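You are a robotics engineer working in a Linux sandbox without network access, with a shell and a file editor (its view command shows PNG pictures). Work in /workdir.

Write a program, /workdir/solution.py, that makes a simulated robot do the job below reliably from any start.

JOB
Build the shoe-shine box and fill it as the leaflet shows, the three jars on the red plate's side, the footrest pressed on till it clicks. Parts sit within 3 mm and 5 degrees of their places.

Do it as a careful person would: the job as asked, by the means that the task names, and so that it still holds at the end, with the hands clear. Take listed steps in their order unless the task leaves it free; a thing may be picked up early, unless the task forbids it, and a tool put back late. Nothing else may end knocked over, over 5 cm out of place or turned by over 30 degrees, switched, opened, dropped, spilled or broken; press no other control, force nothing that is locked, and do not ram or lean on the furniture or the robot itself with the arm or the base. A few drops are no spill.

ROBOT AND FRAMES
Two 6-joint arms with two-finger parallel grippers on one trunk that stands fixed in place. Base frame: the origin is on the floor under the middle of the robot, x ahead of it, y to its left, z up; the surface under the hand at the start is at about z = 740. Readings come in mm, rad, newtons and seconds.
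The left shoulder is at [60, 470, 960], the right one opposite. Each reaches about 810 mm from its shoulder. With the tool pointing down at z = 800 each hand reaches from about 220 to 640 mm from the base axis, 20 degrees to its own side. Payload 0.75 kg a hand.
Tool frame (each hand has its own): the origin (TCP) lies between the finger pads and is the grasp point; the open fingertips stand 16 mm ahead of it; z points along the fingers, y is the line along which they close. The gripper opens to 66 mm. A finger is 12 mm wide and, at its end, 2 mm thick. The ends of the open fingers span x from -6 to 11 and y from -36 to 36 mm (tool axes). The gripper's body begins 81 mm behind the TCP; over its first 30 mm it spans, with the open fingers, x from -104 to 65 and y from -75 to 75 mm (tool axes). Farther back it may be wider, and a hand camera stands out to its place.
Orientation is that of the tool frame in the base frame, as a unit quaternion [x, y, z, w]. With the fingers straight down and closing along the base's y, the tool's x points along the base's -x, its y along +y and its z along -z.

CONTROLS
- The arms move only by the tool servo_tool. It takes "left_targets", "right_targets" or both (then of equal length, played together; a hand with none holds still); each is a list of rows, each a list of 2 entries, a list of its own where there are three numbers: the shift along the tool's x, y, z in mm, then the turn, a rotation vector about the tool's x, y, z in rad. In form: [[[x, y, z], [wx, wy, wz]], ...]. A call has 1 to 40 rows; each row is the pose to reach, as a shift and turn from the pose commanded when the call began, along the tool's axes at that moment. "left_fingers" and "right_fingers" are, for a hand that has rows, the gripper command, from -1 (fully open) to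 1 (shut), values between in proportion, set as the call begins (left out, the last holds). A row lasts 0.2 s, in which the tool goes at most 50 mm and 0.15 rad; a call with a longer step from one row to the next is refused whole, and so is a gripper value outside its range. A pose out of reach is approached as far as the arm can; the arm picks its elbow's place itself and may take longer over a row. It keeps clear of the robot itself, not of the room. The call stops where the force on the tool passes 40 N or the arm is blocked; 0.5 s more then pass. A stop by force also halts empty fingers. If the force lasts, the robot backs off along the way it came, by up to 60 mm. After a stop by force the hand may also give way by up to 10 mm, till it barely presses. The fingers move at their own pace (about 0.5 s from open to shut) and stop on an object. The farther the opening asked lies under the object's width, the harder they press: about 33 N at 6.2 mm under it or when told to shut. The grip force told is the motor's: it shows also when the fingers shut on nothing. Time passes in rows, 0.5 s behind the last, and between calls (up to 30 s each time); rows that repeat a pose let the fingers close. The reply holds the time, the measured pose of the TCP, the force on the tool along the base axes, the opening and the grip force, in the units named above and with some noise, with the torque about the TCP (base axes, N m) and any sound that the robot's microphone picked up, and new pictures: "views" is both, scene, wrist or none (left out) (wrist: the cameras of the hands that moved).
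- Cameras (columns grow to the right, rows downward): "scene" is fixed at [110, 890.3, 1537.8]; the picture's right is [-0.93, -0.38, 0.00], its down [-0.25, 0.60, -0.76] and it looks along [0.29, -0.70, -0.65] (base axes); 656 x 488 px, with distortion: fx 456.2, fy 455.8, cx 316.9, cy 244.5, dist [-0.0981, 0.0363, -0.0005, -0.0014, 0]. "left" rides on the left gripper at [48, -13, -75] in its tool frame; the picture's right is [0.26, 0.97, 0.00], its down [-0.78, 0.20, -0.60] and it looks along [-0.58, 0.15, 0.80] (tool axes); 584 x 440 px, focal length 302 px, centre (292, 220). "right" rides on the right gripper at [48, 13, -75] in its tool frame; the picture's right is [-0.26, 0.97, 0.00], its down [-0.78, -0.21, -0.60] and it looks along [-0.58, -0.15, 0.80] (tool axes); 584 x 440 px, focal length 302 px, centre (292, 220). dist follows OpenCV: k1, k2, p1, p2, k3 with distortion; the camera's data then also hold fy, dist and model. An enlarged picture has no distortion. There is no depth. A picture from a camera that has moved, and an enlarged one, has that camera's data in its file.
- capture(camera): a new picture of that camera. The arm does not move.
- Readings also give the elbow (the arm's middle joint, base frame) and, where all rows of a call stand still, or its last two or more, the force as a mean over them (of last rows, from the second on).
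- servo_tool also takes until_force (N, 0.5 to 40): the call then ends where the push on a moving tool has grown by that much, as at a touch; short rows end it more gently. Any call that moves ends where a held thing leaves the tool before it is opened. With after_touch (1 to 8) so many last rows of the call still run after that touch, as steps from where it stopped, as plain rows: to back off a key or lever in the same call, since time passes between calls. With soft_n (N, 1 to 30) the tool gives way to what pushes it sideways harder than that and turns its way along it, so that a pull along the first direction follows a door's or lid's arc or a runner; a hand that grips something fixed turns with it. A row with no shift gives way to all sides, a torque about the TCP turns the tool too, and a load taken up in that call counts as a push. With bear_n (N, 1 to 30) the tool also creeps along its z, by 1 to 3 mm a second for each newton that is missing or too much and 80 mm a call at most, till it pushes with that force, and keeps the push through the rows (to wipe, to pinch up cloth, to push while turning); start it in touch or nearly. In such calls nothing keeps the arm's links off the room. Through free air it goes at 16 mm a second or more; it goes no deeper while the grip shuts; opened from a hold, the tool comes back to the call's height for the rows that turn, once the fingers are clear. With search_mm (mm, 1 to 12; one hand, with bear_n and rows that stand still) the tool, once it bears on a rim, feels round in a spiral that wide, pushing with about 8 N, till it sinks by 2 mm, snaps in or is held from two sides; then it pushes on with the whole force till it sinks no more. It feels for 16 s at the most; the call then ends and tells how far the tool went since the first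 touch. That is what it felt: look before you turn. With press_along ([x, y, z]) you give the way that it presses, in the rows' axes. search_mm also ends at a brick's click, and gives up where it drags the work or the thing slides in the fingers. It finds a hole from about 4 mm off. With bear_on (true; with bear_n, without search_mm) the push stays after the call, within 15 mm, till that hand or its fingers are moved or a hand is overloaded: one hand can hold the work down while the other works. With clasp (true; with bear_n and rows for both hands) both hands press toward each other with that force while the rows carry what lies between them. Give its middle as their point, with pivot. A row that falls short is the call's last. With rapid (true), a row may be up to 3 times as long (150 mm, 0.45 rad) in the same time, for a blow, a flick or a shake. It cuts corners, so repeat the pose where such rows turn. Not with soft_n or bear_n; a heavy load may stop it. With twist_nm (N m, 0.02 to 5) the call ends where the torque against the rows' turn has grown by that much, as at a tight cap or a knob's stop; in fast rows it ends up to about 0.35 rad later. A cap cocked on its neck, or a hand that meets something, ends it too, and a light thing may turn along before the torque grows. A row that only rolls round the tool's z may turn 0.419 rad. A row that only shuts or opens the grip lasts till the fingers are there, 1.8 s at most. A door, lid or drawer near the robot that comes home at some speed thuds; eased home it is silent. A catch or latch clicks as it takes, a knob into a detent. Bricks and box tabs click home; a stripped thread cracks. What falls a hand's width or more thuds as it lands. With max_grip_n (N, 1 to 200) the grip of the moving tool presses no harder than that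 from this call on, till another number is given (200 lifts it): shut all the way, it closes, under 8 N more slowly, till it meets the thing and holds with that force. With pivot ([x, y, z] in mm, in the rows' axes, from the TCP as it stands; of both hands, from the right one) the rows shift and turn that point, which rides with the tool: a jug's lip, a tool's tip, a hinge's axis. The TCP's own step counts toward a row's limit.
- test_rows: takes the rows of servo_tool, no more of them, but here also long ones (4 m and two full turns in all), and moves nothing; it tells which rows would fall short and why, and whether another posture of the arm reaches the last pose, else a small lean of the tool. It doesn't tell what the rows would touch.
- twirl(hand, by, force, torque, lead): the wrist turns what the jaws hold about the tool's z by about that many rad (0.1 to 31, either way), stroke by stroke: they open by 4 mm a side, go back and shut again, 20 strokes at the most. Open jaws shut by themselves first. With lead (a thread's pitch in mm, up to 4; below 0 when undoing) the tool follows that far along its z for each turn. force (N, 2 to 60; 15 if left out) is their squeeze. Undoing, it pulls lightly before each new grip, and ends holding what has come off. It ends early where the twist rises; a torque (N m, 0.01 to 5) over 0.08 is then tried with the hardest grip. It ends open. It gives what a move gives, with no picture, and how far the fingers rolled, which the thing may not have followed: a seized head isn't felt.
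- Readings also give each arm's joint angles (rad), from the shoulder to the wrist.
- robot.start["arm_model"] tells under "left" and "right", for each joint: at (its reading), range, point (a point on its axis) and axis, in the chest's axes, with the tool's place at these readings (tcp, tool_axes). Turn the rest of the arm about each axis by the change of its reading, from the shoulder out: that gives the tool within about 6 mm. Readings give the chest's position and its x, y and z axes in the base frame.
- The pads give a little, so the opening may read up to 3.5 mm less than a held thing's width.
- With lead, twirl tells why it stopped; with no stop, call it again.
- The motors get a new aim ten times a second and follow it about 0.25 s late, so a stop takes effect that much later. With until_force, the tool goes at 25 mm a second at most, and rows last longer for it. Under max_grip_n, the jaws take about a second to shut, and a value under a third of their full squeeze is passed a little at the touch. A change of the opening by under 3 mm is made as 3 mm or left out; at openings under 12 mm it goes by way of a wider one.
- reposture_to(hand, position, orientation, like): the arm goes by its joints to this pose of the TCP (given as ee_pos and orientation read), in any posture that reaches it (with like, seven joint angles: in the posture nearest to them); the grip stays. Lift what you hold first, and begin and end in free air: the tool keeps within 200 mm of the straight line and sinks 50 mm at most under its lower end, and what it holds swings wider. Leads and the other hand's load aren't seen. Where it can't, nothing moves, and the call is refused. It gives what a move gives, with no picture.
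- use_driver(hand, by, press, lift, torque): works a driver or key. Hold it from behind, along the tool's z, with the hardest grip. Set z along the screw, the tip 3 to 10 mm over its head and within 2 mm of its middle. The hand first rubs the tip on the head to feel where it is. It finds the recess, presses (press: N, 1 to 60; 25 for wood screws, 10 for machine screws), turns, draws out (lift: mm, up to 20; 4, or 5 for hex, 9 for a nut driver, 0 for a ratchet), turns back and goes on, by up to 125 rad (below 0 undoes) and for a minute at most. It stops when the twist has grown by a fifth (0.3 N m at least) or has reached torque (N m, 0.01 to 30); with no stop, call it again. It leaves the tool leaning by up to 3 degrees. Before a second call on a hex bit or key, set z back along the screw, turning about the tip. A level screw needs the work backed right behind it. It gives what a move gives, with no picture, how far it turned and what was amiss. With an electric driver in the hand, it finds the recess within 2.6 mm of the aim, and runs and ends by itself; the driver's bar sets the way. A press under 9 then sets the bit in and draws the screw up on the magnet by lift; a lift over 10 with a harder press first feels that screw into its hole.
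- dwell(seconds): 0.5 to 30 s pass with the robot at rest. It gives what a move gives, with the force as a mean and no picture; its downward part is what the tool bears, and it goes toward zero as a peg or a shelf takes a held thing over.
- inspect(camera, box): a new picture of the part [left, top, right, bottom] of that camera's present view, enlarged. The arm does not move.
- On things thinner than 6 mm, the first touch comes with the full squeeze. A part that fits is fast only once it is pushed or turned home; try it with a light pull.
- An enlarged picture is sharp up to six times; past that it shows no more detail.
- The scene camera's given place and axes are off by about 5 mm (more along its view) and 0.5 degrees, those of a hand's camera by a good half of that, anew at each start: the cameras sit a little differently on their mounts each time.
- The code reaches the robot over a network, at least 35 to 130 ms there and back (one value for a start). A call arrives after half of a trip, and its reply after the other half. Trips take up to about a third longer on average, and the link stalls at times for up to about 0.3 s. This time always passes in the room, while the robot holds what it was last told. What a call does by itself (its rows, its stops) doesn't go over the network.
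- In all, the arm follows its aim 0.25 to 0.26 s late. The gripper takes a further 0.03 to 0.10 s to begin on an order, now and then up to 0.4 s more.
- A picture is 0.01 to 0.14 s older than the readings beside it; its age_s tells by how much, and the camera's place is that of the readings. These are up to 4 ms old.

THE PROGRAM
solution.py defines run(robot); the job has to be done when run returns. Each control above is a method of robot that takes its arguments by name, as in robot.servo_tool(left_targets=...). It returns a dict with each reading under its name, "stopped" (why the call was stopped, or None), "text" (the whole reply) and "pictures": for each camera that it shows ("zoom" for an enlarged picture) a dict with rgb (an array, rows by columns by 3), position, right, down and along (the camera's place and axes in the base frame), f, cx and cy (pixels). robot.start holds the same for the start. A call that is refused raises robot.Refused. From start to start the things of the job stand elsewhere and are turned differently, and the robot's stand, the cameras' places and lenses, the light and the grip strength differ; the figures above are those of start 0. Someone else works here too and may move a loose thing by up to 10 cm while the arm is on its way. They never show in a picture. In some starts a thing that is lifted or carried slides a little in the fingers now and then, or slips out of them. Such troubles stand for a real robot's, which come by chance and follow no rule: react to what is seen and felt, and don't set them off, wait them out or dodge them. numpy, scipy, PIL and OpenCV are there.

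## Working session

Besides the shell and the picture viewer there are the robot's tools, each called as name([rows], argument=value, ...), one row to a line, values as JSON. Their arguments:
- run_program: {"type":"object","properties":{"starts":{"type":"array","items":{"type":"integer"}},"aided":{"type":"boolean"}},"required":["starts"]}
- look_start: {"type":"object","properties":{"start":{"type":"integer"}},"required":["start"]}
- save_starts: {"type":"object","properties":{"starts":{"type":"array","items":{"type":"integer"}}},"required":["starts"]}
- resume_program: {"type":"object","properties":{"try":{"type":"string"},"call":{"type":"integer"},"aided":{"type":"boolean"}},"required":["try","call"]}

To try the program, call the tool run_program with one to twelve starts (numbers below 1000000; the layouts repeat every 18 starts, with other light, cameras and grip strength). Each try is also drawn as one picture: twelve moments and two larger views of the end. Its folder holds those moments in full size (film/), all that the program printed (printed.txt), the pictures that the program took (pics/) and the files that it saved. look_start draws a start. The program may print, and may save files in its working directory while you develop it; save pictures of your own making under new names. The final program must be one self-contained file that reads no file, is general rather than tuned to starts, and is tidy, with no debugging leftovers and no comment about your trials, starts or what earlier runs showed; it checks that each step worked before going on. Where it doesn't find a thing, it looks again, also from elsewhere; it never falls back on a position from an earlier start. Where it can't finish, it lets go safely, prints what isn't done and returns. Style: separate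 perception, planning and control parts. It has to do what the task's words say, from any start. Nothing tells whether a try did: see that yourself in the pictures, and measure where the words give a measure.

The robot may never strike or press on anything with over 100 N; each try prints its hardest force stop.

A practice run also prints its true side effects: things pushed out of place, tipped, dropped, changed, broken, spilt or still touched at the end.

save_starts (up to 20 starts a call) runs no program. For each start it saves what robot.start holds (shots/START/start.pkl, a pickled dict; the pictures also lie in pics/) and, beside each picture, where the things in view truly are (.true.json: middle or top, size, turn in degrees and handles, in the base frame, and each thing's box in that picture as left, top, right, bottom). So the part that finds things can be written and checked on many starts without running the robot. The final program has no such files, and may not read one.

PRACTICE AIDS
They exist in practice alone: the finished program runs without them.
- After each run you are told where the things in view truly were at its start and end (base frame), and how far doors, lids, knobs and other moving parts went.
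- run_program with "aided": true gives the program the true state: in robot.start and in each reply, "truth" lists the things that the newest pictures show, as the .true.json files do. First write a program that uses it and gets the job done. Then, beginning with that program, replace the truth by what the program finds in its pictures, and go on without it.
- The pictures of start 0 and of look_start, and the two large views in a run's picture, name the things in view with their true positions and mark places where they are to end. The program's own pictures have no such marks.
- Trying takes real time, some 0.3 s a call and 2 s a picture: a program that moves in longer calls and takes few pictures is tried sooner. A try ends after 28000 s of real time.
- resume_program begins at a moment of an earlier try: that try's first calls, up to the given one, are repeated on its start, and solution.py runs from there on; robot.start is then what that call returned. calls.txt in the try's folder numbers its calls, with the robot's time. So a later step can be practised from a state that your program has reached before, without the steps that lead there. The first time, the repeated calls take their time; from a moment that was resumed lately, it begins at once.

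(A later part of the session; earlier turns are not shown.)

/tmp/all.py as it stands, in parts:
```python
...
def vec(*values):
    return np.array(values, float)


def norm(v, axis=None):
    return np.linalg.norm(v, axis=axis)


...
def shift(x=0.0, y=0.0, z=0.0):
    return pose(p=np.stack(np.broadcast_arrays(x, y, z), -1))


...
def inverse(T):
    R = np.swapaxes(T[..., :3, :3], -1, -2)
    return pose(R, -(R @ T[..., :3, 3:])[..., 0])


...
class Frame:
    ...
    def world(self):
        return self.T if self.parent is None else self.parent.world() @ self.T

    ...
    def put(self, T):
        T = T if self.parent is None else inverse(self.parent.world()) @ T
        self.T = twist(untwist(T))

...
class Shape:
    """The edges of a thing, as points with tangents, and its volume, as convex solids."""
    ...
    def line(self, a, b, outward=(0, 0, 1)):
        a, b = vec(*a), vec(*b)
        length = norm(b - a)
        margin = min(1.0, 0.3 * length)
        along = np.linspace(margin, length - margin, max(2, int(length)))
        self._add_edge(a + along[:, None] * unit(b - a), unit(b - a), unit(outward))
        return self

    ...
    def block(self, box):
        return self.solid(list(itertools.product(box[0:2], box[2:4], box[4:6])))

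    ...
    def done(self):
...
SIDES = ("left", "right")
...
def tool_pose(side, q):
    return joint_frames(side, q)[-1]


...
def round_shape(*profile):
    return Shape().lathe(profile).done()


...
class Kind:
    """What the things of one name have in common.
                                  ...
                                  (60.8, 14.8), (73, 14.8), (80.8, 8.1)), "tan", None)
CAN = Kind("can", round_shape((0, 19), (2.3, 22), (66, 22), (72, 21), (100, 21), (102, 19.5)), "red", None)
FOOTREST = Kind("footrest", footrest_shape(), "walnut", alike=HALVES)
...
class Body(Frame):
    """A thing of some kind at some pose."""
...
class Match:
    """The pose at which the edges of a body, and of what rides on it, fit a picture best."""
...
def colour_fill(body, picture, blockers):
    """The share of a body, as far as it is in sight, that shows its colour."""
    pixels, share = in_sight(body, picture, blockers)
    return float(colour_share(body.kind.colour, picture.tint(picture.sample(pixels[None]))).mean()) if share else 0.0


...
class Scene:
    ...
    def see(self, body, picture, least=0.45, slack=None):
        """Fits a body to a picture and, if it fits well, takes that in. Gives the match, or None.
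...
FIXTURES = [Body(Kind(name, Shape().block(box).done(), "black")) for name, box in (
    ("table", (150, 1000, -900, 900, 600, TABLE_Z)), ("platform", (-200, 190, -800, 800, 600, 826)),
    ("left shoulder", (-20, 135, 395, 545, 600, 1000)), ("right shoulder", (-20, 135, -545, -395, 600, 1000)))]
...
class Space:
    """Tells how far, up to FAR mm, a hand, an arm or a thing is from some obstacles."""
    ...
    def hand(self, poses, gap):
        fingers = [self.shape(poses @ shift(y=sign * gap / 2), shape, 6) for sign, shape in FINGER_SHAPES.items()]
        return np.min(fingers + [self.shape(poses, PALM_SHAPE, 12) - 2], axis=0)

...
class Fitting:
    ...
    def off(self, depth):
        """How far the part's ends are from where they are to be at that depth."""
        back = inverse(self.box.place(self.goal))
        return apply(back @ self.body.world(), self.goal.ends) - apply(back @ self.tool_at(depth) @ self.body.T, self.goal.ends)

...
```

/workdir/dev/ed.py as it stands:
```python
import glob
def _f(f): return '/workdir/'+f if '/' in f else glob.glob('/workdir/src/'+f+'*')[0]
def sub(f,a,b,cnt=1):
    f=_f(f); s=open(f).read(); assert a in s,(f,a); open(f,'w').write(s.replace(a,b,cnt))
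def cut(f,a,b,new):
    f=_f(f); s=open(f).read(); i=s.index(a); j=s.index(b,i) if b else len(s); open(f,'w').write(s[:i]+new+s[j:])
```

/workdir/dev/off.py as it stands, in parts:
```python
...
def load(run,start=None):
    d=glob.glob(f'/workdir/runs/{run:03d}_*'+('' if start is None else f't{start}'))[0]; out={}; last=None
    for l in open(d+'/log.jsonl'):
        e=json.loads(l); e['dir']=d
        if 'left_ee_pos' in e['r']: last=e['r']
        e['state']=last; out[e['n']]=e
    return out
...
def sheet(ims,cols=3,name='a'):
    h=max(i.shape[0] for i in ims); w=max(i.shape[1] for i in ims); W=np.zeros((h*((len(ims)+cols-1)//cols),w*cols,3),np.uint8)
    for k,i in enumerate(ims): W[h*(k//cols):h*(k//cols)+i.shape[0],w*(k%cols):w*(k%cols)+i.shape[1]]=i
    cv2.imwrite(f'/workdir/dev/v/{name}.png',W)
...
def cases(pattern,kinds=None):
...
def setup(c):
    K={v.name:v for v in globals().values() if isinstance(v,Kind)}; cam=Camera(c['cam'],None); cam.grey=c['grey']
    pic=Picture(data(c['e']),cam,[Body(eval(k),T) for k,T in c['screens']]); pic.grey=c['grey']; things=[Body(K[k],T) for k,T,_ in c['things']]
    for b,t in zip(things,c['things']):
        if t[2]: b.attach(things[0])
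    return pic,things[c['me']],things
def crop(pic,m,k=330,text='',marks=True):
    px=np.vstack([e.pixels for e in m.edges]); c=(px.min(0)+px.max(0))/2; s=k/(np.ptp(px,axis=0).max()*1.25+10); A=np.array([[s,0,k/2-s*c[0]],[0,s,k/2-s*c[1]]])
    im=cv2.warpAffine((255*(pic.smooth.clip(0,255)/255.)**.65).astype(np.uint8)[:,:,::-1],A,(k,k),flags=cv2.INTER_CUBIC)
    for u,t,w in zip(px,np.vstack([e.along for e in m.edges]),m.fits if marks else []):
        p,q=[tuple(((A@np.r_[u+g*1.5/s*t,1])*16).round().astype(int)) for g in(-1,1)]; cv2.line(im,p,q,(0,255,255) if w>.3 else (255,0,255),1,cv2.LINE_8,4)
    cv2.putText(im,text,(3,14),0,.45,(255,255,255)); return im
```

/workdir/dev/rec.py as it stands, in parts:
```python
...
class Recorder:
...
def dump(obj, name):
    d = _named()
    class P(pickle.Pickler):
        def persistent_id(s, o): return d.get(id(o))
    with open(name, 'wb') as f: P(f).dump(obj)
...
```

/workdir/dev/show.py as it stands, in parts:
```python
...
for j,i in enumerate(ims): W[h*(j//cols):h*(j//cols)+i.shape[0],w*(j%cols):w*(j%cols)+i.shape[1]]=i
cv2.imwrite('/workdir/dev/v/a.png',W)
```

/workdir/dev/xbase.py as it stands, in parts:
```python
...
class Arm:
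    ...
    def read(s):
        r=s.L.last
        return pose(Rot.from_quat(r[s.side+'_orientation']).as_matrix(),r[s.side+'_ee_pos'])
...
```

```bash
cd /workdir && grep -h "robot's body" runs/02[0-6]*/say.txt | cut -c1-220 | head; cat > /tmp/a.py <<'E'
exec(open('/workdir/dev/off.py').read())
sp=Space([],FIXTURES[1:2]); 
for s in SIDES:
    q=vec(1.38,.77,1.34,-.85,1.22,-1.06); T=tool_pose(s,q); print(s,T[:3,3],sp.hand(T[None],66),sp.hand(T[None],20))
D=pickle.load(open('/workdir/runs/027_start0/guard.pkl','rb'))
for X,Z in ((190,826),(200,833),(205,833),(195,840),(180,840),(190,835)):
    sp=Space([],[Body(Kind('p',Shape().block((-200,X,-800,800,600,Z)).done(),'b'))])
    r=np.array([sp.hand(tool_pose(s,q)[None],66)[0] for s,q,t in D]); b=np.array(['body' in t for s,q,t in D]); ok=np.array(['every' in t for s,q,t in D])
    print(X,Z,'worst bad',np.sort(r[b])[-3:],'oks below that',(r[ok]<r[b].max()).sum())
E
python3 /tmp/a.py
```

```text
[1015]   ! servo_tool None {'right hand out of reach, approached as far as the arm can': "row 15 (row 15: the arm would meet the robot's body; short by 8.0 mm and 0.0 rad)"}
[1018]   ! servo_tool None {'right hand out of reach, approached as far as the arm can': "row 4 (row 4: the arm would meet the robot's body; short by 4.0 mm and 0.0 rad)"}
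[1020]   ! servo_tool None {'right hand out of reach, approached as far as the arm can': "row 3 (row 3: the arm would meet the robot's body; short by 5.0 mm and 0.017 rad)"}
[1022]   ! servo_tool None {'right hand out of reach, approached as far as the arm can': "row 2 (row 2: the arm would meet the robot's body; short by 7.0 mm and 0.017 rad)"}
[1024]   ! servo_tool None {'right hand out of reach, approached as far as the arm can': "row 2 (row 2: the arm would meet the robot's body; short by 7.0 mm and 0.017 rad)"}
[1026]   ! servo_tool None {'right hand out of reach, approached as far as the arm can': "row 2 (row 2: the arm would meet the robot's body; short by 9.0 mm and 0.017 rad)"}
left [294.12   1.2  838.05] [1.06] [1.06]
right [294.12  -1.2  838.05] [1.06] [1.06]
190 826 worst bad [-3.74 -3.48  1.6 ] oks below that 12
200 833 worst bad [-12.86 -12.74  -5.4 ] oks below that 18
205 833 worst bad [-16.58 -13.5   -5.4 ] oks below that 22
195 840 worst bad [-16.42 -13.21 -12.4 ] oks below that 4
180 840 worst bad [-8.2  -8.04 -3.43] oks below that 6
190 835 worst bad [-11.42  -8.21  -7.4 ] oks below that 4
```

```bash
cd /workdir && grep -l "held thing left" runs/*/log.jsonl; cat > /tmp/a.py <<'E'
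import json,glob,numpy as np
for f in sorted(glob.glob('/workdir/runs/*/log.jsonl')):
    L=[json.loads(l) for l in open(f)] if 'held thing left' in open(f).read() else []
    for i,e in enumerate(L):
        if 'held thing left' in str(e['r'].get('stopped')):
            s='left' if 'left_targets' in e['kw'] else 'right'; print(f.split('/')[-2],e['n'],e['r']['stopped'])
            for x in L[i-7:i+2]:
                r=x['r']
                if s+'_ee_pos' in r: print('   ',x['n'],x['call'],len(x['kw'].get(s+'_targets',[])),x['kw'].get(s+'_fingers'),r['t'],np.round(r[s+'_ee_pos']),r[s+'_finger_gap'],r[s+'_grasp_force'],r.get('heard'))
E
python3 /tmp/a.py
```

```text
runs/026_start21/log.jsonl
runs/026_start25/log.jsonl
026_start21 883 stopped in row 8 (right hand): the held thing left the tool; the commanded pose is now the measured one
    876 servo_tool 6 None 1395.8 [ 488. -295.  837.] 42.6 0.1 None
    877 servo_tool 7 None 1397.7 [ 486. -296.  814.] 42.6 0.1 None
    879 servo_tool 3 None 1399.0 [ 488. -296.  813.] 42.6 0.2 None
    880 servo_tool 3 1.0 1400.4 [ 489. -296.  813.] 28.4 33.1 None
    881 servo_tool 10 None 1402.9 [ 487. -294.  853.] 28.4 32.8 None
    883 servo_tool 13 None 1412.0 [338. -85. 862.] 0.0 26.0 None
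    884 reposture_to 0 None 1412.8 [339. -85. 862.] 0.0 25.8 None
026_start25 992 stopped in row 6 (left hand): the held thing left the tool; the commanded pose is now the measured one
    985 servo_tool 5 None 1666.6 [470.  80. 886.] 37.9 0.0 None
    986 servo_tool 7 None 1668.7 [475.  84. 862.] 37.9 0.0 None
    988 servo_tool 3 None 1670.1 [478.  80. 868.] 37.9 0.1 None
    989 servo_tool 3 None 1671.3 [477.  80. 867.] 37.9 0.1 None
    990 servo_tool 3 None 1672.6 [474.  81. 863.] 37.9 0.1 None
    991 servo_tool 3 1.0 1674.0 [474.  81. 863.] 22.9 28.1 None
    992 servo_tool 7 None 1676.2 [473.  81. 897.] 0.0 22.2 None
    993 reposture_to 0 None 1677.0 [473.  81. 897.] 0.0 22.0 None
026_start25 1282 stopped in row 9 (right hand): the held thing left the tool; the commanded pose is now the measured one
    1275 servo_tool 4 None 2282.5 [ 303. -354.  808.] 52.4 0.1 None
    1277 servo_tool 4 None 2284.2 [ 301. -350.  784.] 52.4 0.1 None
    1278 servo_tool 6 None 2286.0 [ 299. -344.  763.] 52.6 0.7 None
    1280 servo_tool 3 None 2287.5 [ 299. -343.  764.] 52.6 0.1 None
    1281 servo_tool 3 1.0 2289.0 [ 300. -343.  764.] 51.5 27.8 None
    1282 servo_tool 9 None 2292.1 [ 303. -356.  810.] 0.0 21.8 None
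    1283 reposture_to 0 None 2293.0 [ 303. -356.  810.] 0.0 22.1 None
```

```bash
cd /workdir && for s in 20 21 23 25 26 27; do echo == $s; grep -E "CHECKPOINT|SETBACK" runs/026_start$s/say.txt | cut -c1-110 | awk '{printf "%s | ", $0} END {print ""}' | sed 's/CHECKPOINT //g; s/ \+/ /g; s/cpu [0-9]* t=[0-9]*//g; s/\[[-0-9. ]*\.[-0-9. ]*\]//g' | cut -c1-1500; done; ls -la runs/026_start*/cases.pkl
```

```text
== 20
[51] surveyed t=87 | [51] room t=87 | [95] corner post  | [100] SETBACK the corner post is turned otherwise | [104] SETBACK the corner post is turned otherwise | [143] corner post  | [228] corner post  | [292] corner post  | [336] long panel  | [339] SETBACK the long panel is turned otherwise | [343] SETBACK the long panel is turned otherwise | [346] SETBACK the long panel is turned otherwise | [350] SETBACK the long panel is turned otherwise | [353] SETBACK the long panel is turned otherwise | [357] SETBACK the long panel is turned otherwise | [359] SETBACK the long panel is turned otherwise | [363] SETBACK the long panel is turned otherwise | [365] SETBACK the long panel is turned otherwise | [369] SETBACK the long panel is turned otherwise | [372] SETBACK the long panel is turned otherwise | [376] SETBACK the long panel is turned otherwise | [376] FAIL Setback('too many tries') t=674 | 
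== 21
[51] surveyed t=86 | [51] room t=86 | [83] corner post  | [133] corner post  | [201] corner post  | [274] corner post  | [323] long panel  | [399] long panel  | [444] short panel  | [487] short panel  | [536] divider  | [578] divider  | [629] handle board  | [662] rail  | [695] rail  | [733] brown jar  | [818] black jar  | [869] white jar  | [884] SETBACK the brush is not where it was | [906] SETBACK the brush is not where it was | [928] SETBACK the brush is not where it was | [1028] SETBACK the bottle does not go down | [1049] SETBACK the bottle is not where it was | [1071] SETBACK the brush is not where it was | [1094] SETBACK the brush is not where it was | [1162] SETBACK the brush is not where it was | [1184] SETBACK the brush is not where it was | [1203] FAIL Setback('too many tries') t=2237 | 
== 23
[51] surveyed t=88 | [51] room t=88 | [89] corner post  | [126] corner post  | [164] corner post  | [227] corner post  | [275] long panel  | [337] long panel  | [377] short panel  | [424] short panel  | [474] divider  | [519] divider  | [565] handle board  | [749] rail  | [786] rail  | [790] SETBACK the brown jar is not where it was | [813] SETBACK the brown jar is not where it was | [835] SETBACK the brown jar is not where it was | [858] SETBACK the brown jar is not where it was | [880] SETBACK the brown jar is not where it was | [902] SETBACK the brown jar is not where it was | [926] SETBACK the brown jar is not where it was | [948] SETBACK the brown jar is not where it was | [972] SETBACK the brown jar is not where it was | [994] SETBACK the brown jar is not where it was | [1018] SETBACK the brown jar is not where it was | [1041] SETBACK the brown jar is not where it was | [1060] FAIL Setback('too many tries') t=1977 | 
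== 25
[51] surveyed t=91 | [51] room t=91 | [129] corner post  | [166] corner post  | [244] corner post  | [316] corner post  | [360] long panel  | [432] long panel  | [474] short panel  | [544] short panel  | [587] divider  | [635] divider  | [680] handle board  | [717] rail  | [763] rail  | [805] SETBACK the brown jar does not sit right | [838] brown jar  | [867] black jar  | [917] white jar  | [947] brush  | [978] SETBACK the bottle does not sit right | [993] SETBACK the bottle is not where it was | [1060] SETBACK the bottle does not sit right | [1063] SETBACK the bottle is not where it was | [1117] SETBACK the bottle does not go down | [1133] bottle  | [1167] SETBACK the can does not sit right | [1202] SETBACK the can does not sit right | [1239] SETBACK the can does not sit right | [1270] can  | [1283] SETBACK the footrest is not where it was | [1314] SETBACK the footrest is not where it was | [1379] SETBACK there is no way to take the footrest | [1379] SETBACK there is no way to take the footrest | [1379] SETBACK there is no way to take the footrest | [1379] SETBACK there is no way to take the footrest | [1379] SETBACK there is no way to take the footrest | [1379] SETBACK there is no way to take the footrest | [1379] SETBACK there is no way to take the footrest | [1379] SETBACK there is no way to take the footrest | [1379] SETBACK there is no way to take the footrest | [1379] SETBACK there is no way to take the footrest | [1379] FAIL Setback('too many tries') t=2484 | 
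== 26
[51] surveyed t=92 | [51] room t=92 | [83] corner post  | [117] corner post  | [150] corner post  | [218] corner post  | [261] long panel  | [332] long panel  | [378] short panel  | [443] short panel  | [485] divider  | [567] divider  | [613] handle board  | [650] rail  | [684] rail  | [690] SETBACK the brown jar is not where it was | [704] SETBACK the brown jar is not where it was | [718] SETBACK the brown jar is not where it was | [732] SETBACK the brown jar is not where it was | [746] SETBACK the brown jar is not where it was | [760] SETBACK the brown jar is not where it was | [774] SETBACK the brown jar is not where it was | [788] SETBACK the brown jar is not where it was | [802] SETBACK the brown jar is not where it was | [816] SETBACK the brown jar is not where it was | [830] SETBACK the brown jar is not where it was | [844] SETBACK the brown jar is not where it was | [853] FAIL Setback('too many tries') t=1472 | 
== 27
[51] surveyed t=87 | [51] room t=87 | [89] corner post  | [123] corner post  | [203] corner post  | [266] corner post  | [311] long panel  | [376] long panel  | [414] short panel  | [467] short panel  | [599] divider  | [648] divider  | [699] handle board  | [731] rail  | [736] SETBACK the rail is not where it was | [791] rail  | [795] SETBACK the brown jar is not where it was | [818] SETBACK the brown jar is not where it was | [840] SETBACK the brown jar is not where it was | [896] brown jar  | [921] SETBACK the black jar does not go down | [934] SETBACK the black jar does not go down | [945] SETBACK the black jar does not go down | [963] SETBACK the black jar does not go down | [974] SETBACK the black jar does not go down | [1038] black jar  | [1095] SETBACK the white jar is not where it was | [1171] white jar  | [1237] brush  | [1242] SETBACK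 the bottle is not where it was | [1254] SETBACK the bottle is not where it was | [1266] SETBACK the bottle is not where it was | [1280] SETBACK the bottle is not where it was | [1292] SETBACK the bottle is not where it was | [1304] SETBACK the bottle is not where it was | [1316] SETBACK the bottle is not where it was | [1330] SETBACK the bottle is not where it was | [1342] SETBACK the bottle is not where it was | [1354] SETBACK the bottle is not where it was | [1366] SETBACK the bottle is not where it was | [1380] SETBACK the bottle is not where it was | [1389] FAIL Setback('too many tries') t=2620 | 
-rw-r--r-- 1 agent agent  113112 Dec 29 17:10 runs/026_start20/cases.pkl
-rw-r--r-- 1 agent agent 8835617 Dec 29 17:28 runs/026_start21/cases.pkl
-rw-r--r-- 1 agent agent 8594302 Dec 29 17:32 runs/026_start23/cases.pkl
-rw-r--r-- 1 agent agent 3222348 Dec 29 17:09 runs/026_start25/cases.pkl
-rw-r--r-- 1 agent agent 2650800 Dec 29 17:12 runs/026_start26/cases.pkl
-rw-r--r-- 1 agent agent 5996580 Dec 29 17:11 runs/026_start27/cases.pkl
```

```bash
cd /workdir && python3 - <<'E'
exec(open('/workdir/dev/ed.py').read())
sub('c_','round_shape((0, 19), (2.3, 22), (66, 22), (72, 21), (100, 21), (102, 19.5))','round_shape((0, 18.9), (4, 21.8), (70, 21.8), (74, 21), (102, 21), (103.8, 19.1))')
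sub('h_','("platform", (-200, 190, -800, 800, 600, 826))','("platform", (-200, 195, -800, 800, 600, 840))')
E
cat > dev/acc.py <<'E'
# true / displaced matches -> /tmp/acc_N.pkl
exec(open('/workdir/dev/off.py').read())
part=int(sys.argv[1]); rng=np.random.default_rng(part); out=[]
import collections; cnt=collections.Counter()
for i,c in enumerate(cases('026_*')):
    if i%2!=part: continue
    k=c['kind']
    if k=='finger': continue
    rnd=any(w in k for w in ('jar','bottle','brush','can','foot'))
    if rng.random()>(0.6 if rnd else 0.2): continue
    pic,b,things=setup(c); T0=b.world().copy(); sl=c['slack'] if c['slack'] is not None else 0
    row=dict(id=c['id'],kind=k,held=c['held'],zoom=c['zoom'],built=b.parent is things[0])
    for name in ('true','null'):
        if name=='null':
            a=rng.uniform(0,6.28); r=rng.uniform(25,60); b.put(shift(r*np.cos(a),r*np.sin(a),0)@T0)
        for j,d in enumerate((c['doubt'],c['doubt']+sl)):
            m=Match(b,pic,d,things)
            if not m.count or not hasattr(m,'fits'): continue
            fill=colour_fill(Body(b.kind,m.T),pic,[t for t in things if t is not b])
            row[name+str(j)]=(m.support,m.count,m.strain,fill,(m.fits>.5).mean(),np.linalg.slogdet(np.eye(6)+d@m.information)[1]/2,norm((inverse(T0)@m.T)[:3,3]))
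    out.append(row)
pickle.dump(out,open('/tmp/acc_%d.pkl'%part,'wb'))
E
time (for p in 0 1; do OMP_NUM_THREADS=1 python3 dev/acc.py $p & done; wait)
```

```text
real	1m35.916s
user	3m5.097s
sys	0m1.330s
```

```bash
cd /workdir && cat > dev/acc2.py <<'E'
import pickle,numpy as np,matplotlib
matplotlib.use('Agg')
import matplotlib.pyplot as plt
R=pickle.load(open('/tmp/acc_0.pkl','rb'))+pickle.load(open('/tmp/acc_1.pkl','rb'))
ks=sorted({r['kind'] for r in R}); f,ax=plt.subplots(3,5,figsize=(16,9)); ax=ax.ravel()
for a,k in zip(ax,ks):
    for nm,col in (('null1','r'),('true1','g')):
        for held,mk in ((0,'o'),(1,'x')):
            v=np.array([r[nm] for r in R if r['kind']==k and nm in r and r['held']==held]).reshape(-1,7); a.plot(v[:,1],v[:,0],col+mk,ms=3)
    n=np.geomspace(10,600); a.plot(n,.25+1.2/np.sqrt(n),'k'); a.set_title(k); a.set_xscale('log'); a.set_ylim(0,1); a.grid()
plt.tight_layout(); plt.savefig('/workdir/dev/v/a.png',dpi=80)
E
python3 dev/acc2.py
```

```text
Traceback (most recent call last):
  File "/workdir/dev/acc2.py", line 1, in <module>
    import pickle,numpy as np,matplotlib
ModuleNotFoundError: No module named 'matplotlib'
```

```bash
cd /workdir && cat > dev/acc2.py <<'E'
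import pickle,numpy as np,cv2,sys
R=pickle.load(open('/tmp/acc_0.pkl','rb'))+pickle.load(open('/tmp/acc_1.pkl','rb'))
ks=sorted({r['kind'] for r in R}); W=np.full((3*290,5*300,3),255,np.uint8); mode=sys.argv[1]
for i,k in enumerate(ks):
    o=np.array([i%5*300+10,i//5*290+280]); P=lambda x,y:tuple((o+(x*280,-y*260)).astype(int))
    for t in np.arange(0,1.01,.1): cv2.line(W,P(0,t),P(1,t),(225,225,225) if abs(t-.5)>.01 else (150,150,150))
    X=(lambda v:np.log(max(v[1],10)/10)/np.log(60)) if mode=='n' else (lambda v:v[3])
    for nm,col in (('null1',(0,0,255)),('true1',(0,150,0))):
        for r in R:
            if r['kind']==k and nm in r and r[nm][1]>=12: v=r[nm]; cv2.circle(W,P(X(v),v[0]),2,col,-1 if r['held'] else 1)
    if mode=='n':
      for n in np.geomspace(10,600,60): cv2.circle(W,P(X((0,n)),.25+1.2/np.sqrt(n)),1,(0,0,0))
    cv2.putText(W,k,P(0,1),0,.5,(0,0,0))
cv2.imwrite('/workdir/dev/v/%s.png'%mode,W)
E
python3 dev/acc2.py n; python3 dev/acc2.py f
```

```text
(no output)
```

View /workdir/dev/v/n.png

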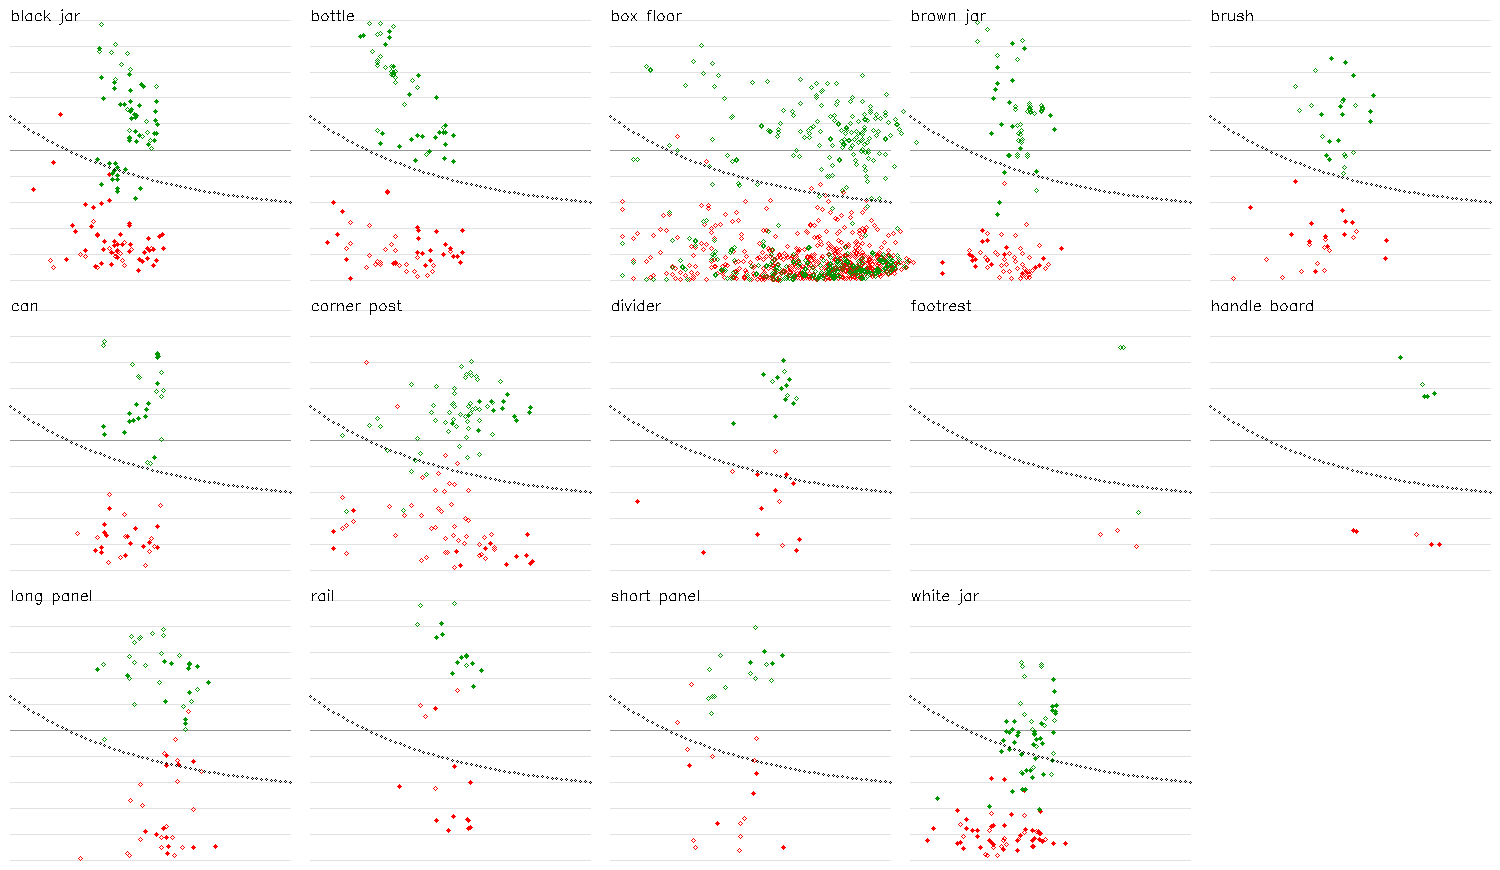

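View /workdir/dev/v/f.png

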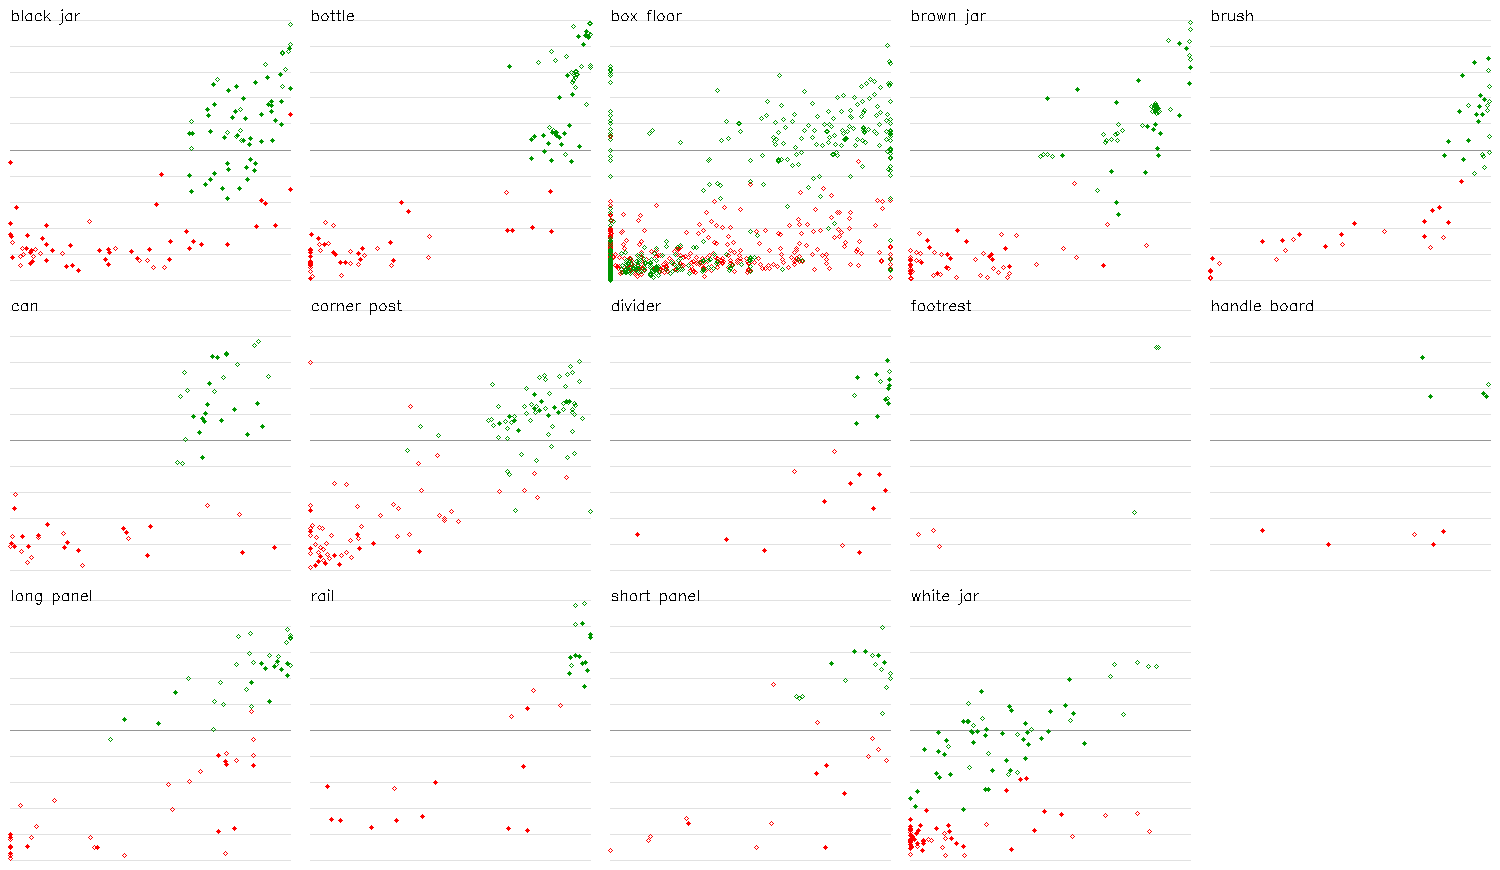

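```bash
cd /workdir && python3 - <<'E'
import pickle,collections
R=pickle.load(open('/tmp/acc_0.pkl','rb'))+pickle.load(open('/tmp/acc_1.pkl','rb'))
c=collections.Counter(r['id'] for r in R if r['kind']=='box floor' and 'true1' in r and r['true1'][0]<.3 and r['true1'][1]>12)
print(sorted(c.items(),key=lambda x:(x[0][:2],int(x[0][3:]))))
print([(r['id'],r['kind'],round(r['true1'][0],2),r['true1'][1]) for r in R if r['kind']!='box floor' and 'true1' in r and r['true1'][0]<.36 and r['true1'][1]>12])
E
grep calibrate runs/026_start23/say.txt | tail -12
```

```text
[('21:893', 5), ('21:903', 3), ('21:915', 5), ('21:925', 2), ('21:937', 5), ('21:947', 7), ('21:970', 5), ('21:993', 11), ('21:1058', 4), ('21:1068', 4), ('21:1080', 8), ('21:1090', 7), ('21:1103', 5), ('21:1113', 5), ('21:1136', 1), ('21:1159', 9), ('21:1171', 3), ('21:1181', 8), ('21:1193', 6), ('21:1203', 3), ('23:609', 1), ('23:800', 1), ('23:810', 7), ('23:822', 1), ('23:832', 2), ('23:844', 2), ('23:854', 8), ('23:867', 6), ('23:877', 4), ('23:889', 2), ('23:899', 9), ('23:911', 1), ('23:935', 6), ('23:945', 9), ('23:957', 4), ('23:967', 4), ('23:991', 3), ('23:1003', 1), ('23:1013', 7), ('23:1027', 2), ('23:1037', 5), ('23:1050', 5), ('23:1060', 7), ('25:1004', 2), ('25:1016', 2), ('25:1074', 7), ('25:1084', 1), ('25:1292', 1), ('25:1323', 1), ('25:1333', 5), ('25:1356', 5), ('25:1379', 5), ('26:699', 2), ('26:713', 4), ('26:727', 1), ('26:741', 3), ('26:755', 6), ('26:783', 5), ('26:797', 3), ('26:811', 2), ('26:825', 3), ('26:839', 3), ('26:853', 2), ('27:805', 2), ('27:815', 7), ('27:827', 8), ('27:837', 8), ('27:849', 2), ('27:859', 5), ('27:1104', 6), ('27:1114', 10), ('27:1251', 2), ('27:1263', 3), ('27:1275', 1), ('27:1289', 6), ('27:1301', 1), ('27:1313', 1), ('27:1325', 1), ('27:1351', 2), ('27:1363',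 1), ('27:1375', 3), ('27:1389', 3)]
[('21:858', 'white jar', 0.24, 15), ('21:862', 'white jar', 0.27, 52), ('21:867', 'white jar', 0.34, 51), ('23:599', 'corner post', 0.22, 17), ('25:888', 'white jar', 0.32, 60), ('25:892', 'white jar', 0.26, 45), ('25:896', 'white jar', 0.33, 70), ('25:906', 'white jar', 0.27, 54), ('25:1310', 'footrest', 0.22, 282), ('27:1059', 'white jar', 0.34, 58), ('27:1061', 'white jar', 0.33, 52), ('27:1081', 'white jar', 0.21, 32), ('21:784', 'black jar', 0.35, 67), ('21:786', 'black jar', 0.35, 48), ('23:679', 'corner post', 0.23, 39), ('25:794', 'brown jar', 0.25, 36), ('25:800', 'brown jar', 0.3, 37), ('27:894', 'brown jar', 0.34, 64), ('27:1014', 'black jar', 0.31, 63), ('27:1025', 'black jar', 0.34, 48), ('27:1138', 'white jar', 0.2, 66), ('27:1155', 'white jar', 0.34, 55), ('27:1166', 'white jar', 0.33, 79), ('27:1168', 'white jar', 0.35, 61)]
[1050] calibrate left True 0 0.55
[1050] calibrate left True 1 0.55
[1050] calibrate left True 2 0.54
[1050] calibrate left True 3 0.55
[1060] calibrate right False 0 0.50
[1060] calibrate right False 1 0.50
[1060] calibrate right False 2 0.50
[1060] calibrate right False 3 0.50
[1060] calibrate right True 0 0.50
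[1060] calibrate right True 1 0.50
[1060] calibrate right True 2 0.50
[1060] calibrate right True 3 0.00
```

```bash
cd /workdir && cat > dev/cs.py <<'E'
# cs.py pattern kindword id id ... : redo the matches with the present code
exec(open('/workdir/dev/off.py').read())
ims=[]; want=set(sys.argv[3:])
for c in cases(sys.argv[1],sys.argv[2].split(',')):
    if c['id'] in want:
        want.discard(c['id']); pic,b,things=setup(c); m=Match(b,pic,c['doubt']+(c['slack'] if c['slack'] is not None else 0),things)
        ims.append(crop(pic,m,300,'%s %.2f n%d'%(c['id'],m.support,m.count)))
sheet(ims,5)
E
python3 dev/cs.py '026_*' jar 21:862 21:867 25:888 25:892 25:896 25:906 27:1059 27:1081 27:1138 27:1155 21:784 25:794 25:800 27:894 27:1014
```

```text
(no output)
```

View /workdir/dev/v/a.png

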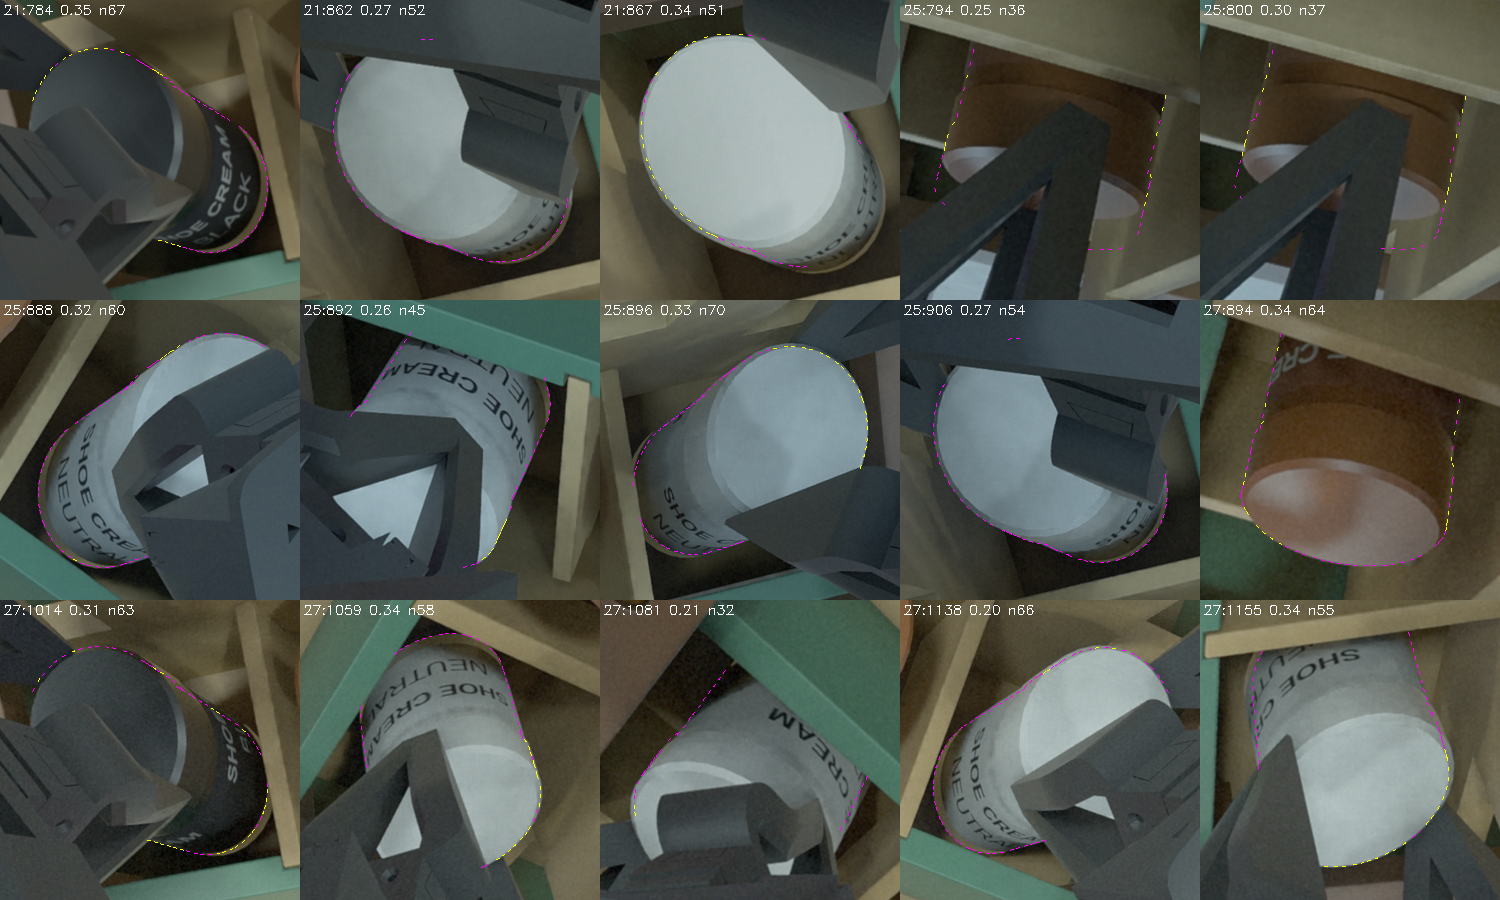

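```bash
cd /workdir && for s in 20 21 23 25 26 27; do echo == $s; grep MOVED runs/026_start$s/see.txt | sed 's/ sd .*//; s/ \+/ /g' | head -24 | cut -c1-100; done | head -90
```

```text
== 20
[77] corner post MOVED 0.45/0.76 n 136 s 1.5 [ 1.3 -0.6 1.7] [-1.2 -0.6 0.2]
[87] corner post MOVED 0.57/0.66 n 133 s 2.1 [-1.8 -0.3 -0.3] [-0.7 0.4 0.4]
[135] box floor MOVED 0.29/0.51 n 48 s 0.5 [-1.4 0.5 -0. ] [0. 0. 0.2]
[214] corner post MOVED 0.60/0.69 n 81 s 0.2 [-0. -0.2 0.1] [-1.3 0.2 -0.2]
[320] corner post MOVED 0.57/0.72 n 66 s 0.2 [-0.2 -0.3 0.1] [-0.1 -0.3 0.2]
[323] box floor MOVED 0.58/0.66 n 199 s 1.9 [0.3 0.6 0.2] [ 0. 0.1 -0. ]
[325] corner post MOVED 0.53/0.64 n 61 s 0.6 [-0.4 -0.9 0.4] [-2. 0.2 0.2]
== 21
[70] box floor MOVED 0.32/0.64 n 37 s 0.2 [-0.9 -0.3 -0. ] [-0. -0. -0.]
[148] corner post MOVED 0.44/0.83 n 136 s 1.4 [ 1.2 -1.3 -0.7] [ 0.2 -0.5 -0.3]
[210] corner post MOVED 0.54/0.67 n 111 s 1.3 [-0.3 -1.4 0.8] [-0.1 0.1 0.2]
[221] corner post MOVED 0.59/0.66 n 201 s 1.2 [ 0.8 -2. -2.1] [-0. -0. -0.3]
[308] box floor MOVED 0.57/0.69 n 223 s 1.0 [0.5 0.4 0. ] [-0. 0.1 0.1]
[312] box floor MOVED 0.52/0.64 n 213 s 1.1 [-0.9 -0.3 -0. ] [ 0. 0.1 -0.1]
[319] corner post MOVED 0.50/0.66 n 84 s 0.4 [ 0.7 0.6 -0.5] [ 0.5 -0.3 -0.3]
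[388] box floor MOVED 0.46/0.66 n 245 s 5.4 [0.7 0.8 0.2] [-0.2 0.2 0.2]
[390] corner post MOVED 0.55/0.65 n 93 s 0.3 [ 0.1 -0.5 0.1] [-0.9 0.4 -0.1]
[392] box floor MOVED 0.41/0.62 n 224 s 0.9 [ 0.6 0.3 -0.1] [-0. -0. 0.6]
[395] corner post MOVED 0.52/0.69 n 117 s 0.9 [-0.7 2.2 0.6] [ 0.4 0.1 -0.8]
[395] corner post MOVED 0.56/0.66 n 96 s 0.8 [-1.1 -1.6 -0.8] [ 0.6 -0. -0.8]
[410] short panel MOVED 0.13/0.58 n 73 s 4.1 [ 5.7 -0.9 -18.2] [ 0.2 -8.7 -0.5]
[412] short panel MOVED 0.55/0.74 n 75 s 1.7 [-1.7 0.4 -3.1] [-0.2 3.5 0.9]
[412] box floor MOVED 0.52/0.59 n 125 s 1.2 [-0.5 -0.7 0.4] [ 0.1 -0.1 -1. ]
[414] corner post MOVED 0.60/0.72 n 86 s 1.1 [-2. 1.4 -1. ] [-0.5 0.4 2. ]
[417] box floor MOVED 0.65/0.70 n 246 s 1.3 [ 0.9 -0.7 -0.1] [-0. -0.1 -0. ]
[419] corner post MOVED 0.63/0.70 n 117 s 1.3 [2.3 1.4 2.1] [-0.3 -0. -0.7]
[431] box floor MOVED 0.45/0.62 n 261 s 3.9 [1.5 1.9 0.3] [-0.1 0.1 0.5]
[434] corner post MOVED 0.42/0.52 n 115 s 0.3 [ 0.4 -0.3 -0.4] [ 0.5 0.2 -0.8]
[434] corner post MOVED 0.24/0.46 n 52 s 1.7 [-3.8 -1.5 -1.4] [ 0.6 -0.2 -2.6]
[440] box floor MOVED 0.45/0.52 n 217 s 1.4 [ 0.9 -0.3 -0.1] [ 0.1 -0. -0.3]
[459] corner post MOVED 0.17/0.64 n 102 s 2.2 [ 1.7 -5.3 -2.4] [-0.8 0. 1.3]
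[464] corner post MOVED 0.52/0.80 n 59 s 0.5 [0.1 0.8 0.3] [-1.6 0.1 -0.1]
== 23
[107] corner post MOVED 0.52/0.65 n 105 s 1.8 [-2.4 2.4 -0.6] [1.6 0.7 0.6]
[112] corner post MOVED 0.64/0.69 n 158 s 0.7 [ 0.6 0.9 -0.3] [ 0.5 0.1 -0.1]
[180] corner post MOVED 0.26/0.62 n 103 s 1.3 [-1. 2.3 -0.6] [ 0.1 0.4 -0.3]
[249] corner post MOVED 0.59/0.69 n 115 s 0.6 [0.3 1.4 0.2] [-1. 0.2 -0.8]
[249] long panel MOVED 0.59/0.70 n 72 s 0.6 [-2.4 0.4 0.5] [0.2 0.2 0.1]
[255] corner post MOVED 0.54/0.67 n 119 s 0.6 [0. 0.5 0.5] [ 1.8 -1. 0.3]
[259] corner post MOVED 0.38/0.71 n 126 s 0.8 [-0.4 -0.4 0.5] [ 2.7 0.6 -0.3]
[261] corner post MOVED 0.59/0.82 n 59 s 0.3 [-0.4 -0.1 0.1] [ 0.9 -0.2 0. ]
[261] corner post MOVED 0.57/0.73 n 131 s 0.4 [ 0.1 0.3 -0.3] [-1.2 -0.3 0. ]
[263] corner post MOVED 0.38/0.75 n 154 s 0.8 [-0.1 -0.5 0.7] [2.7 0.3 0.2]
[271] corner post MOVED 0.33/0.70 n 64 s 1.2 [ 0.2 -0.1 -0.5] [-4.4 0.5 0.3]
[290] long panel MOVED 0.27/0.58 n 177 s 2.6 [-0.7 -2.1 0.3] [-3.5 0.2 0.4]
[292] long panel MOVED 0.58/0.78 n 154 s 3.1 [0.3 3.4 0. ] [4.7 0.1 0.1]
[327] corner post MOVED 0.50/0.60 n 122 s 0.5 [ 0.7 -0.7 -0.7] [ 0.1 -0. -0.1]
[329] corner post MOVED 0.50/0.60 n 122 s 0.2 [0.1 0.4 0. ] [-0. 0.4 0.1]
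[350] short panel MOVED 0.44/0.63 n 96 s 1.5 [ 5.4 0.1 -3.9] [-0.1 -1.5 0.2]
[352] box floor MOVED 0.51/0.58 n 294 s 2.7 [ 1.5 3.7 -1. ] [-0. 0.1 0.5]
[352] corner post MOVED 0.60/0.70 n 91 s 0.8 [-1.6 -0.9 -0.8] [-0.2 0.3 0.6]
[352] short panel MOVED 0.13/0.71 n 120 s 2.3 [-7.2 -0.7 2.4] [ 0.2 -1.4 -0.2]
[366] box floor MOVED 0.45/0.57 n 300 s 4.2 [1.8 0.2 0.3] [-0. 0.2 -0. ]
[366] corner post MOVED 0.48/0.64 n 90 s 1.4 [-0.5 -3.2 -1.3] [ 0.5 -1.8 0. ]
[371] corner post MOVED 0.40/0.55 n 64 s 0.4 [ 0. -0.2 -0. ] [-1. 1. 0.1]
[377] corner post MOVED 0.49/0.58 n 62 s 0.3 [ 0. -0.3 -0.3] [ 0.6 0.4 -0.4]
[388] box floor MOVED 0.15/0.48 n 56 s 1.4 [-4.7 -4.2 -0.2] [-0. -0. -0.2]
== 25
[67] corner post MOVED 0.68/0.78 n 134 s 1.7 [-1.1 -1.3 0.5] [ 0. 0.3 -0.3]
[158] box floor MOVED 0.48/0.59 n 42 s 0.5 [ 1.2 0.2 -0. ] [ 0. -0. -0.2]
[262] corner post MOVED 0.59/0.63 n 129 s 1.2 [ 0.6 -0.2 3.7] [-2.8 0. 0.2]
[264] corner post MOVED 0.64/0.67 n 198 s 1.0 [ 0.3 -1.6 -3.2] [ 0.9 -0.2 -0.8]
[291] corner post MOVED 0.32/0.73 n 149 s 0.6 [ 0.1 1.2 -2. ] [ 3.7 -0.1 -0. ]
[308] box floor MOVED 0.56/0.73 n 27 s 0.1 [ 0.2 -0.5 -0. ] [0. 0. 0.1]
[345] corner post MOVED 0.44/0.75 n 49 s 0.6 [ 0.7 0.7 -0.7] [ 1. 0.1 -0.2]
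[347] corner post MOVED 0.49/0.72 n 51 s 0.3 [ 0.4 0.6 -0.5] [-0.1 0.1 0. ]
[356] corner post MOVED 0.48/0.79 n 28 s 0.4 [0.4 0.5 0.1] [-0.6 -1.1 1.1]
[356] corner post MOVED 0.44/0.78 n 49 s 0.6 [ 0.4 -0.8 -0.8] [-0.4 0.6 -0.3]
[360] corner post MOVED 0.61/0.81 n 48 s 0.4 [0.1 0.1 0.5] [-0.1 -1.3 -0.2]
[408] box floor MOVED 0.76/0.81 n 218 s 1.9 [0.5 0.9 0.3] [ 0. -0.1 0.1]
[424] corner post MOVED 0.59/0.72 n 77 s 0.5 [-0.7 -0.1 -0.6] [ 0.1 0.9 -0. ]
[428] box floor MOVED 0.59/0.77 n 157 s 1.4 [-0.4 0.8 -0.1] [-0.1 -0. -0.1]
[449] corner post MOVED 0.25/0.73 n 86 s 1.6 [ 4. -1.8 1.3] [0.1 0.3 0.1]
[452] corner post MOVED 0.67/0.73 n 78 s 0.6 [-0.9 -0.4 0.8] [ 0. 0.3 -0.9]
[452] corner post MOVED 0.61/0.74 n 93 s 0.5 [-0.5 -0.5 0.8] [-1. 0.1 0.2]
[452] short panel MOVED 0.82/0.89 n 75 s 1.2 [-3.3 -0.9 0.3] [-0.2 1.3 0.1]
[463] corner post MOVED 0.49/0.69 n 80 s 0.5 [ 0.4 -0.4 -0. ] [ 0.4 -1.6 0.2]
[465] corner post MOVED 0.57/0.66 n 90 s 0.6 [-0.8 -0.6 -0.4] [-0.4 1.5 0.1]
[465] corner post MOVED 0.51/0.60 n 93 s 0.5 [-1.1 -0.3 -0.6] [ 0.5 -0.4 0.6]
[467] box floor MOVED 0.53/0.69 n 260 s 1.4 [1.4 0.8 0. ] [0.1 0. 0.3]
[488] box floor MOVED 0.45/0.63 n 196 s 2.4 [-0.9 -1.9 0.9] [ 0.2 -0. -0.4]
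[519] box floor MOVED 0.47/0.55 n 378 s 2.3 [-1.1 -0.6 0.8] [-0. 0.1 0.4]
== 26
[146] box floor MOVED 0.33/0.80 n 41 s 0.2 [-0.3 0.4 0. ] [ 0. -0. -0.3]
[239] corner post MOVED 0.54/0.63 n 130 s 0.7 [-1.1 0.9 0.7] [-1.4 -0.5 0. ]
[246] box floor MOVED 0.62/0.70 n 311 s 1.4 [ 1.3 -0.6 -0.1] [ 0.1 -0. -0.3]
[246] corner post MOVED 0.59/0.67 n 126 s 0.9 [0.2 2.1 0.3] [ 1. -1.8 0.5]
[251] box floor MOVED 0.54/0.71 n 297 s 2.9 [1.3 0.5 0.2] [ 0.1 0.1 -0.3]
[253] corner post MOVED 0.46/0.59 n 120 s 0.2 [ 0.4 -0.3 0.3] [-0.1 -0. 0.3]
```

```bash
cd /workdir && python3 - <<'E'
import re,glob,numpy as np
for f in sorted(glob.glob('runs/02[06]_*/see.txt')):
    print('==',f.split('/')[1])
    for l in open(f):
        m=re.match(r'\[(\d+)\] (.*) MOVED (\S+) n (\d+) s (\S+) \[(.*?)\] \[(.*?)\]',l)
        if m:
            d,a=np.array(m[6].split(),float),np.array(m[7].split(),float)
            if (np.linalg.norm(d)>7 or np.linalg.norm(a[:2])>6) and 'floor' not in m[2]: print('  ',m[1],m[2],m[3],m[4],d,a)
E
```

```text
== 020_start22
== 020_start23
   392 short panel 0.67/0.74 103 [-2.4  4.1  1.1] [ 5.2  3.9 -0.4]
   729 short panel 0.26/0.51 81 [-4.2  0.6 -5.8] [-0.2  5.  -1. ]
   729 short panel 0.27/0.55 44 [ 6.3 -0.7  3.3] [ 0.2 -2.4 -0.3]
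== 020_start25
   162 divider 0.53/0.88 85 [-9.3 -0.4  0. ] [ 0.1 -0.2  1.2]
   162 divider 0.42/0.92 69 [-4.2  6.3  0.1] [-0.  -0.1 -0.5]
   162 divider 0.51/0.65 66 [ 1.4  8.8 -0.9] [ 0.1  0.1 -3.7]
   162 rail 0.24/0.39 60 [ 0.3 12.3  0.6] [ 0.  -0.  -1.9]
== 020_start26
== 026_start20
== 026_start21
   410 short panel 0.13/0.58 73 [  5.7  -0.9 -18.2] [ 0.2 -8.7 -0.5]
   718 brown jar 0.29/0.47 39 [3.5 1.5 8.8] [ 2.1 -2.9  0.3]
   724 brown jar 0.22/0.60 36 [ 2.1 -0.  -8.5] [ 0.2 -1.4 -0.2]
== 026_start23
   352 short panel 0.13/0.71 120 [-7.2 -0.7  2.4] [ 0.2 -1.4 -0.2]
   810 can 0.05/0.50 38 [ 8.  -5.1  0.6] [-0.3 -0.  -0.4]
   832 can 0.22/0.76 39 [-6.1  5.1 -0.2] [ 0.1 -0.7  0.6]
== 026_start25
   1120 bottle 0.24/0.79 20 [ 4.2 -7.5 -8.4] [-4.1 -1.9 -0.4]
== 026_start26
== 026_start27
   636 long panel 0.20/0.53 26 [0.2 0.3 0.1] [-6.1  0.  -0.3]
   978 black jar 0.41/0.61 60 [ 1.   0.  -8.2] [-0.3 -1.3  0. ]
```

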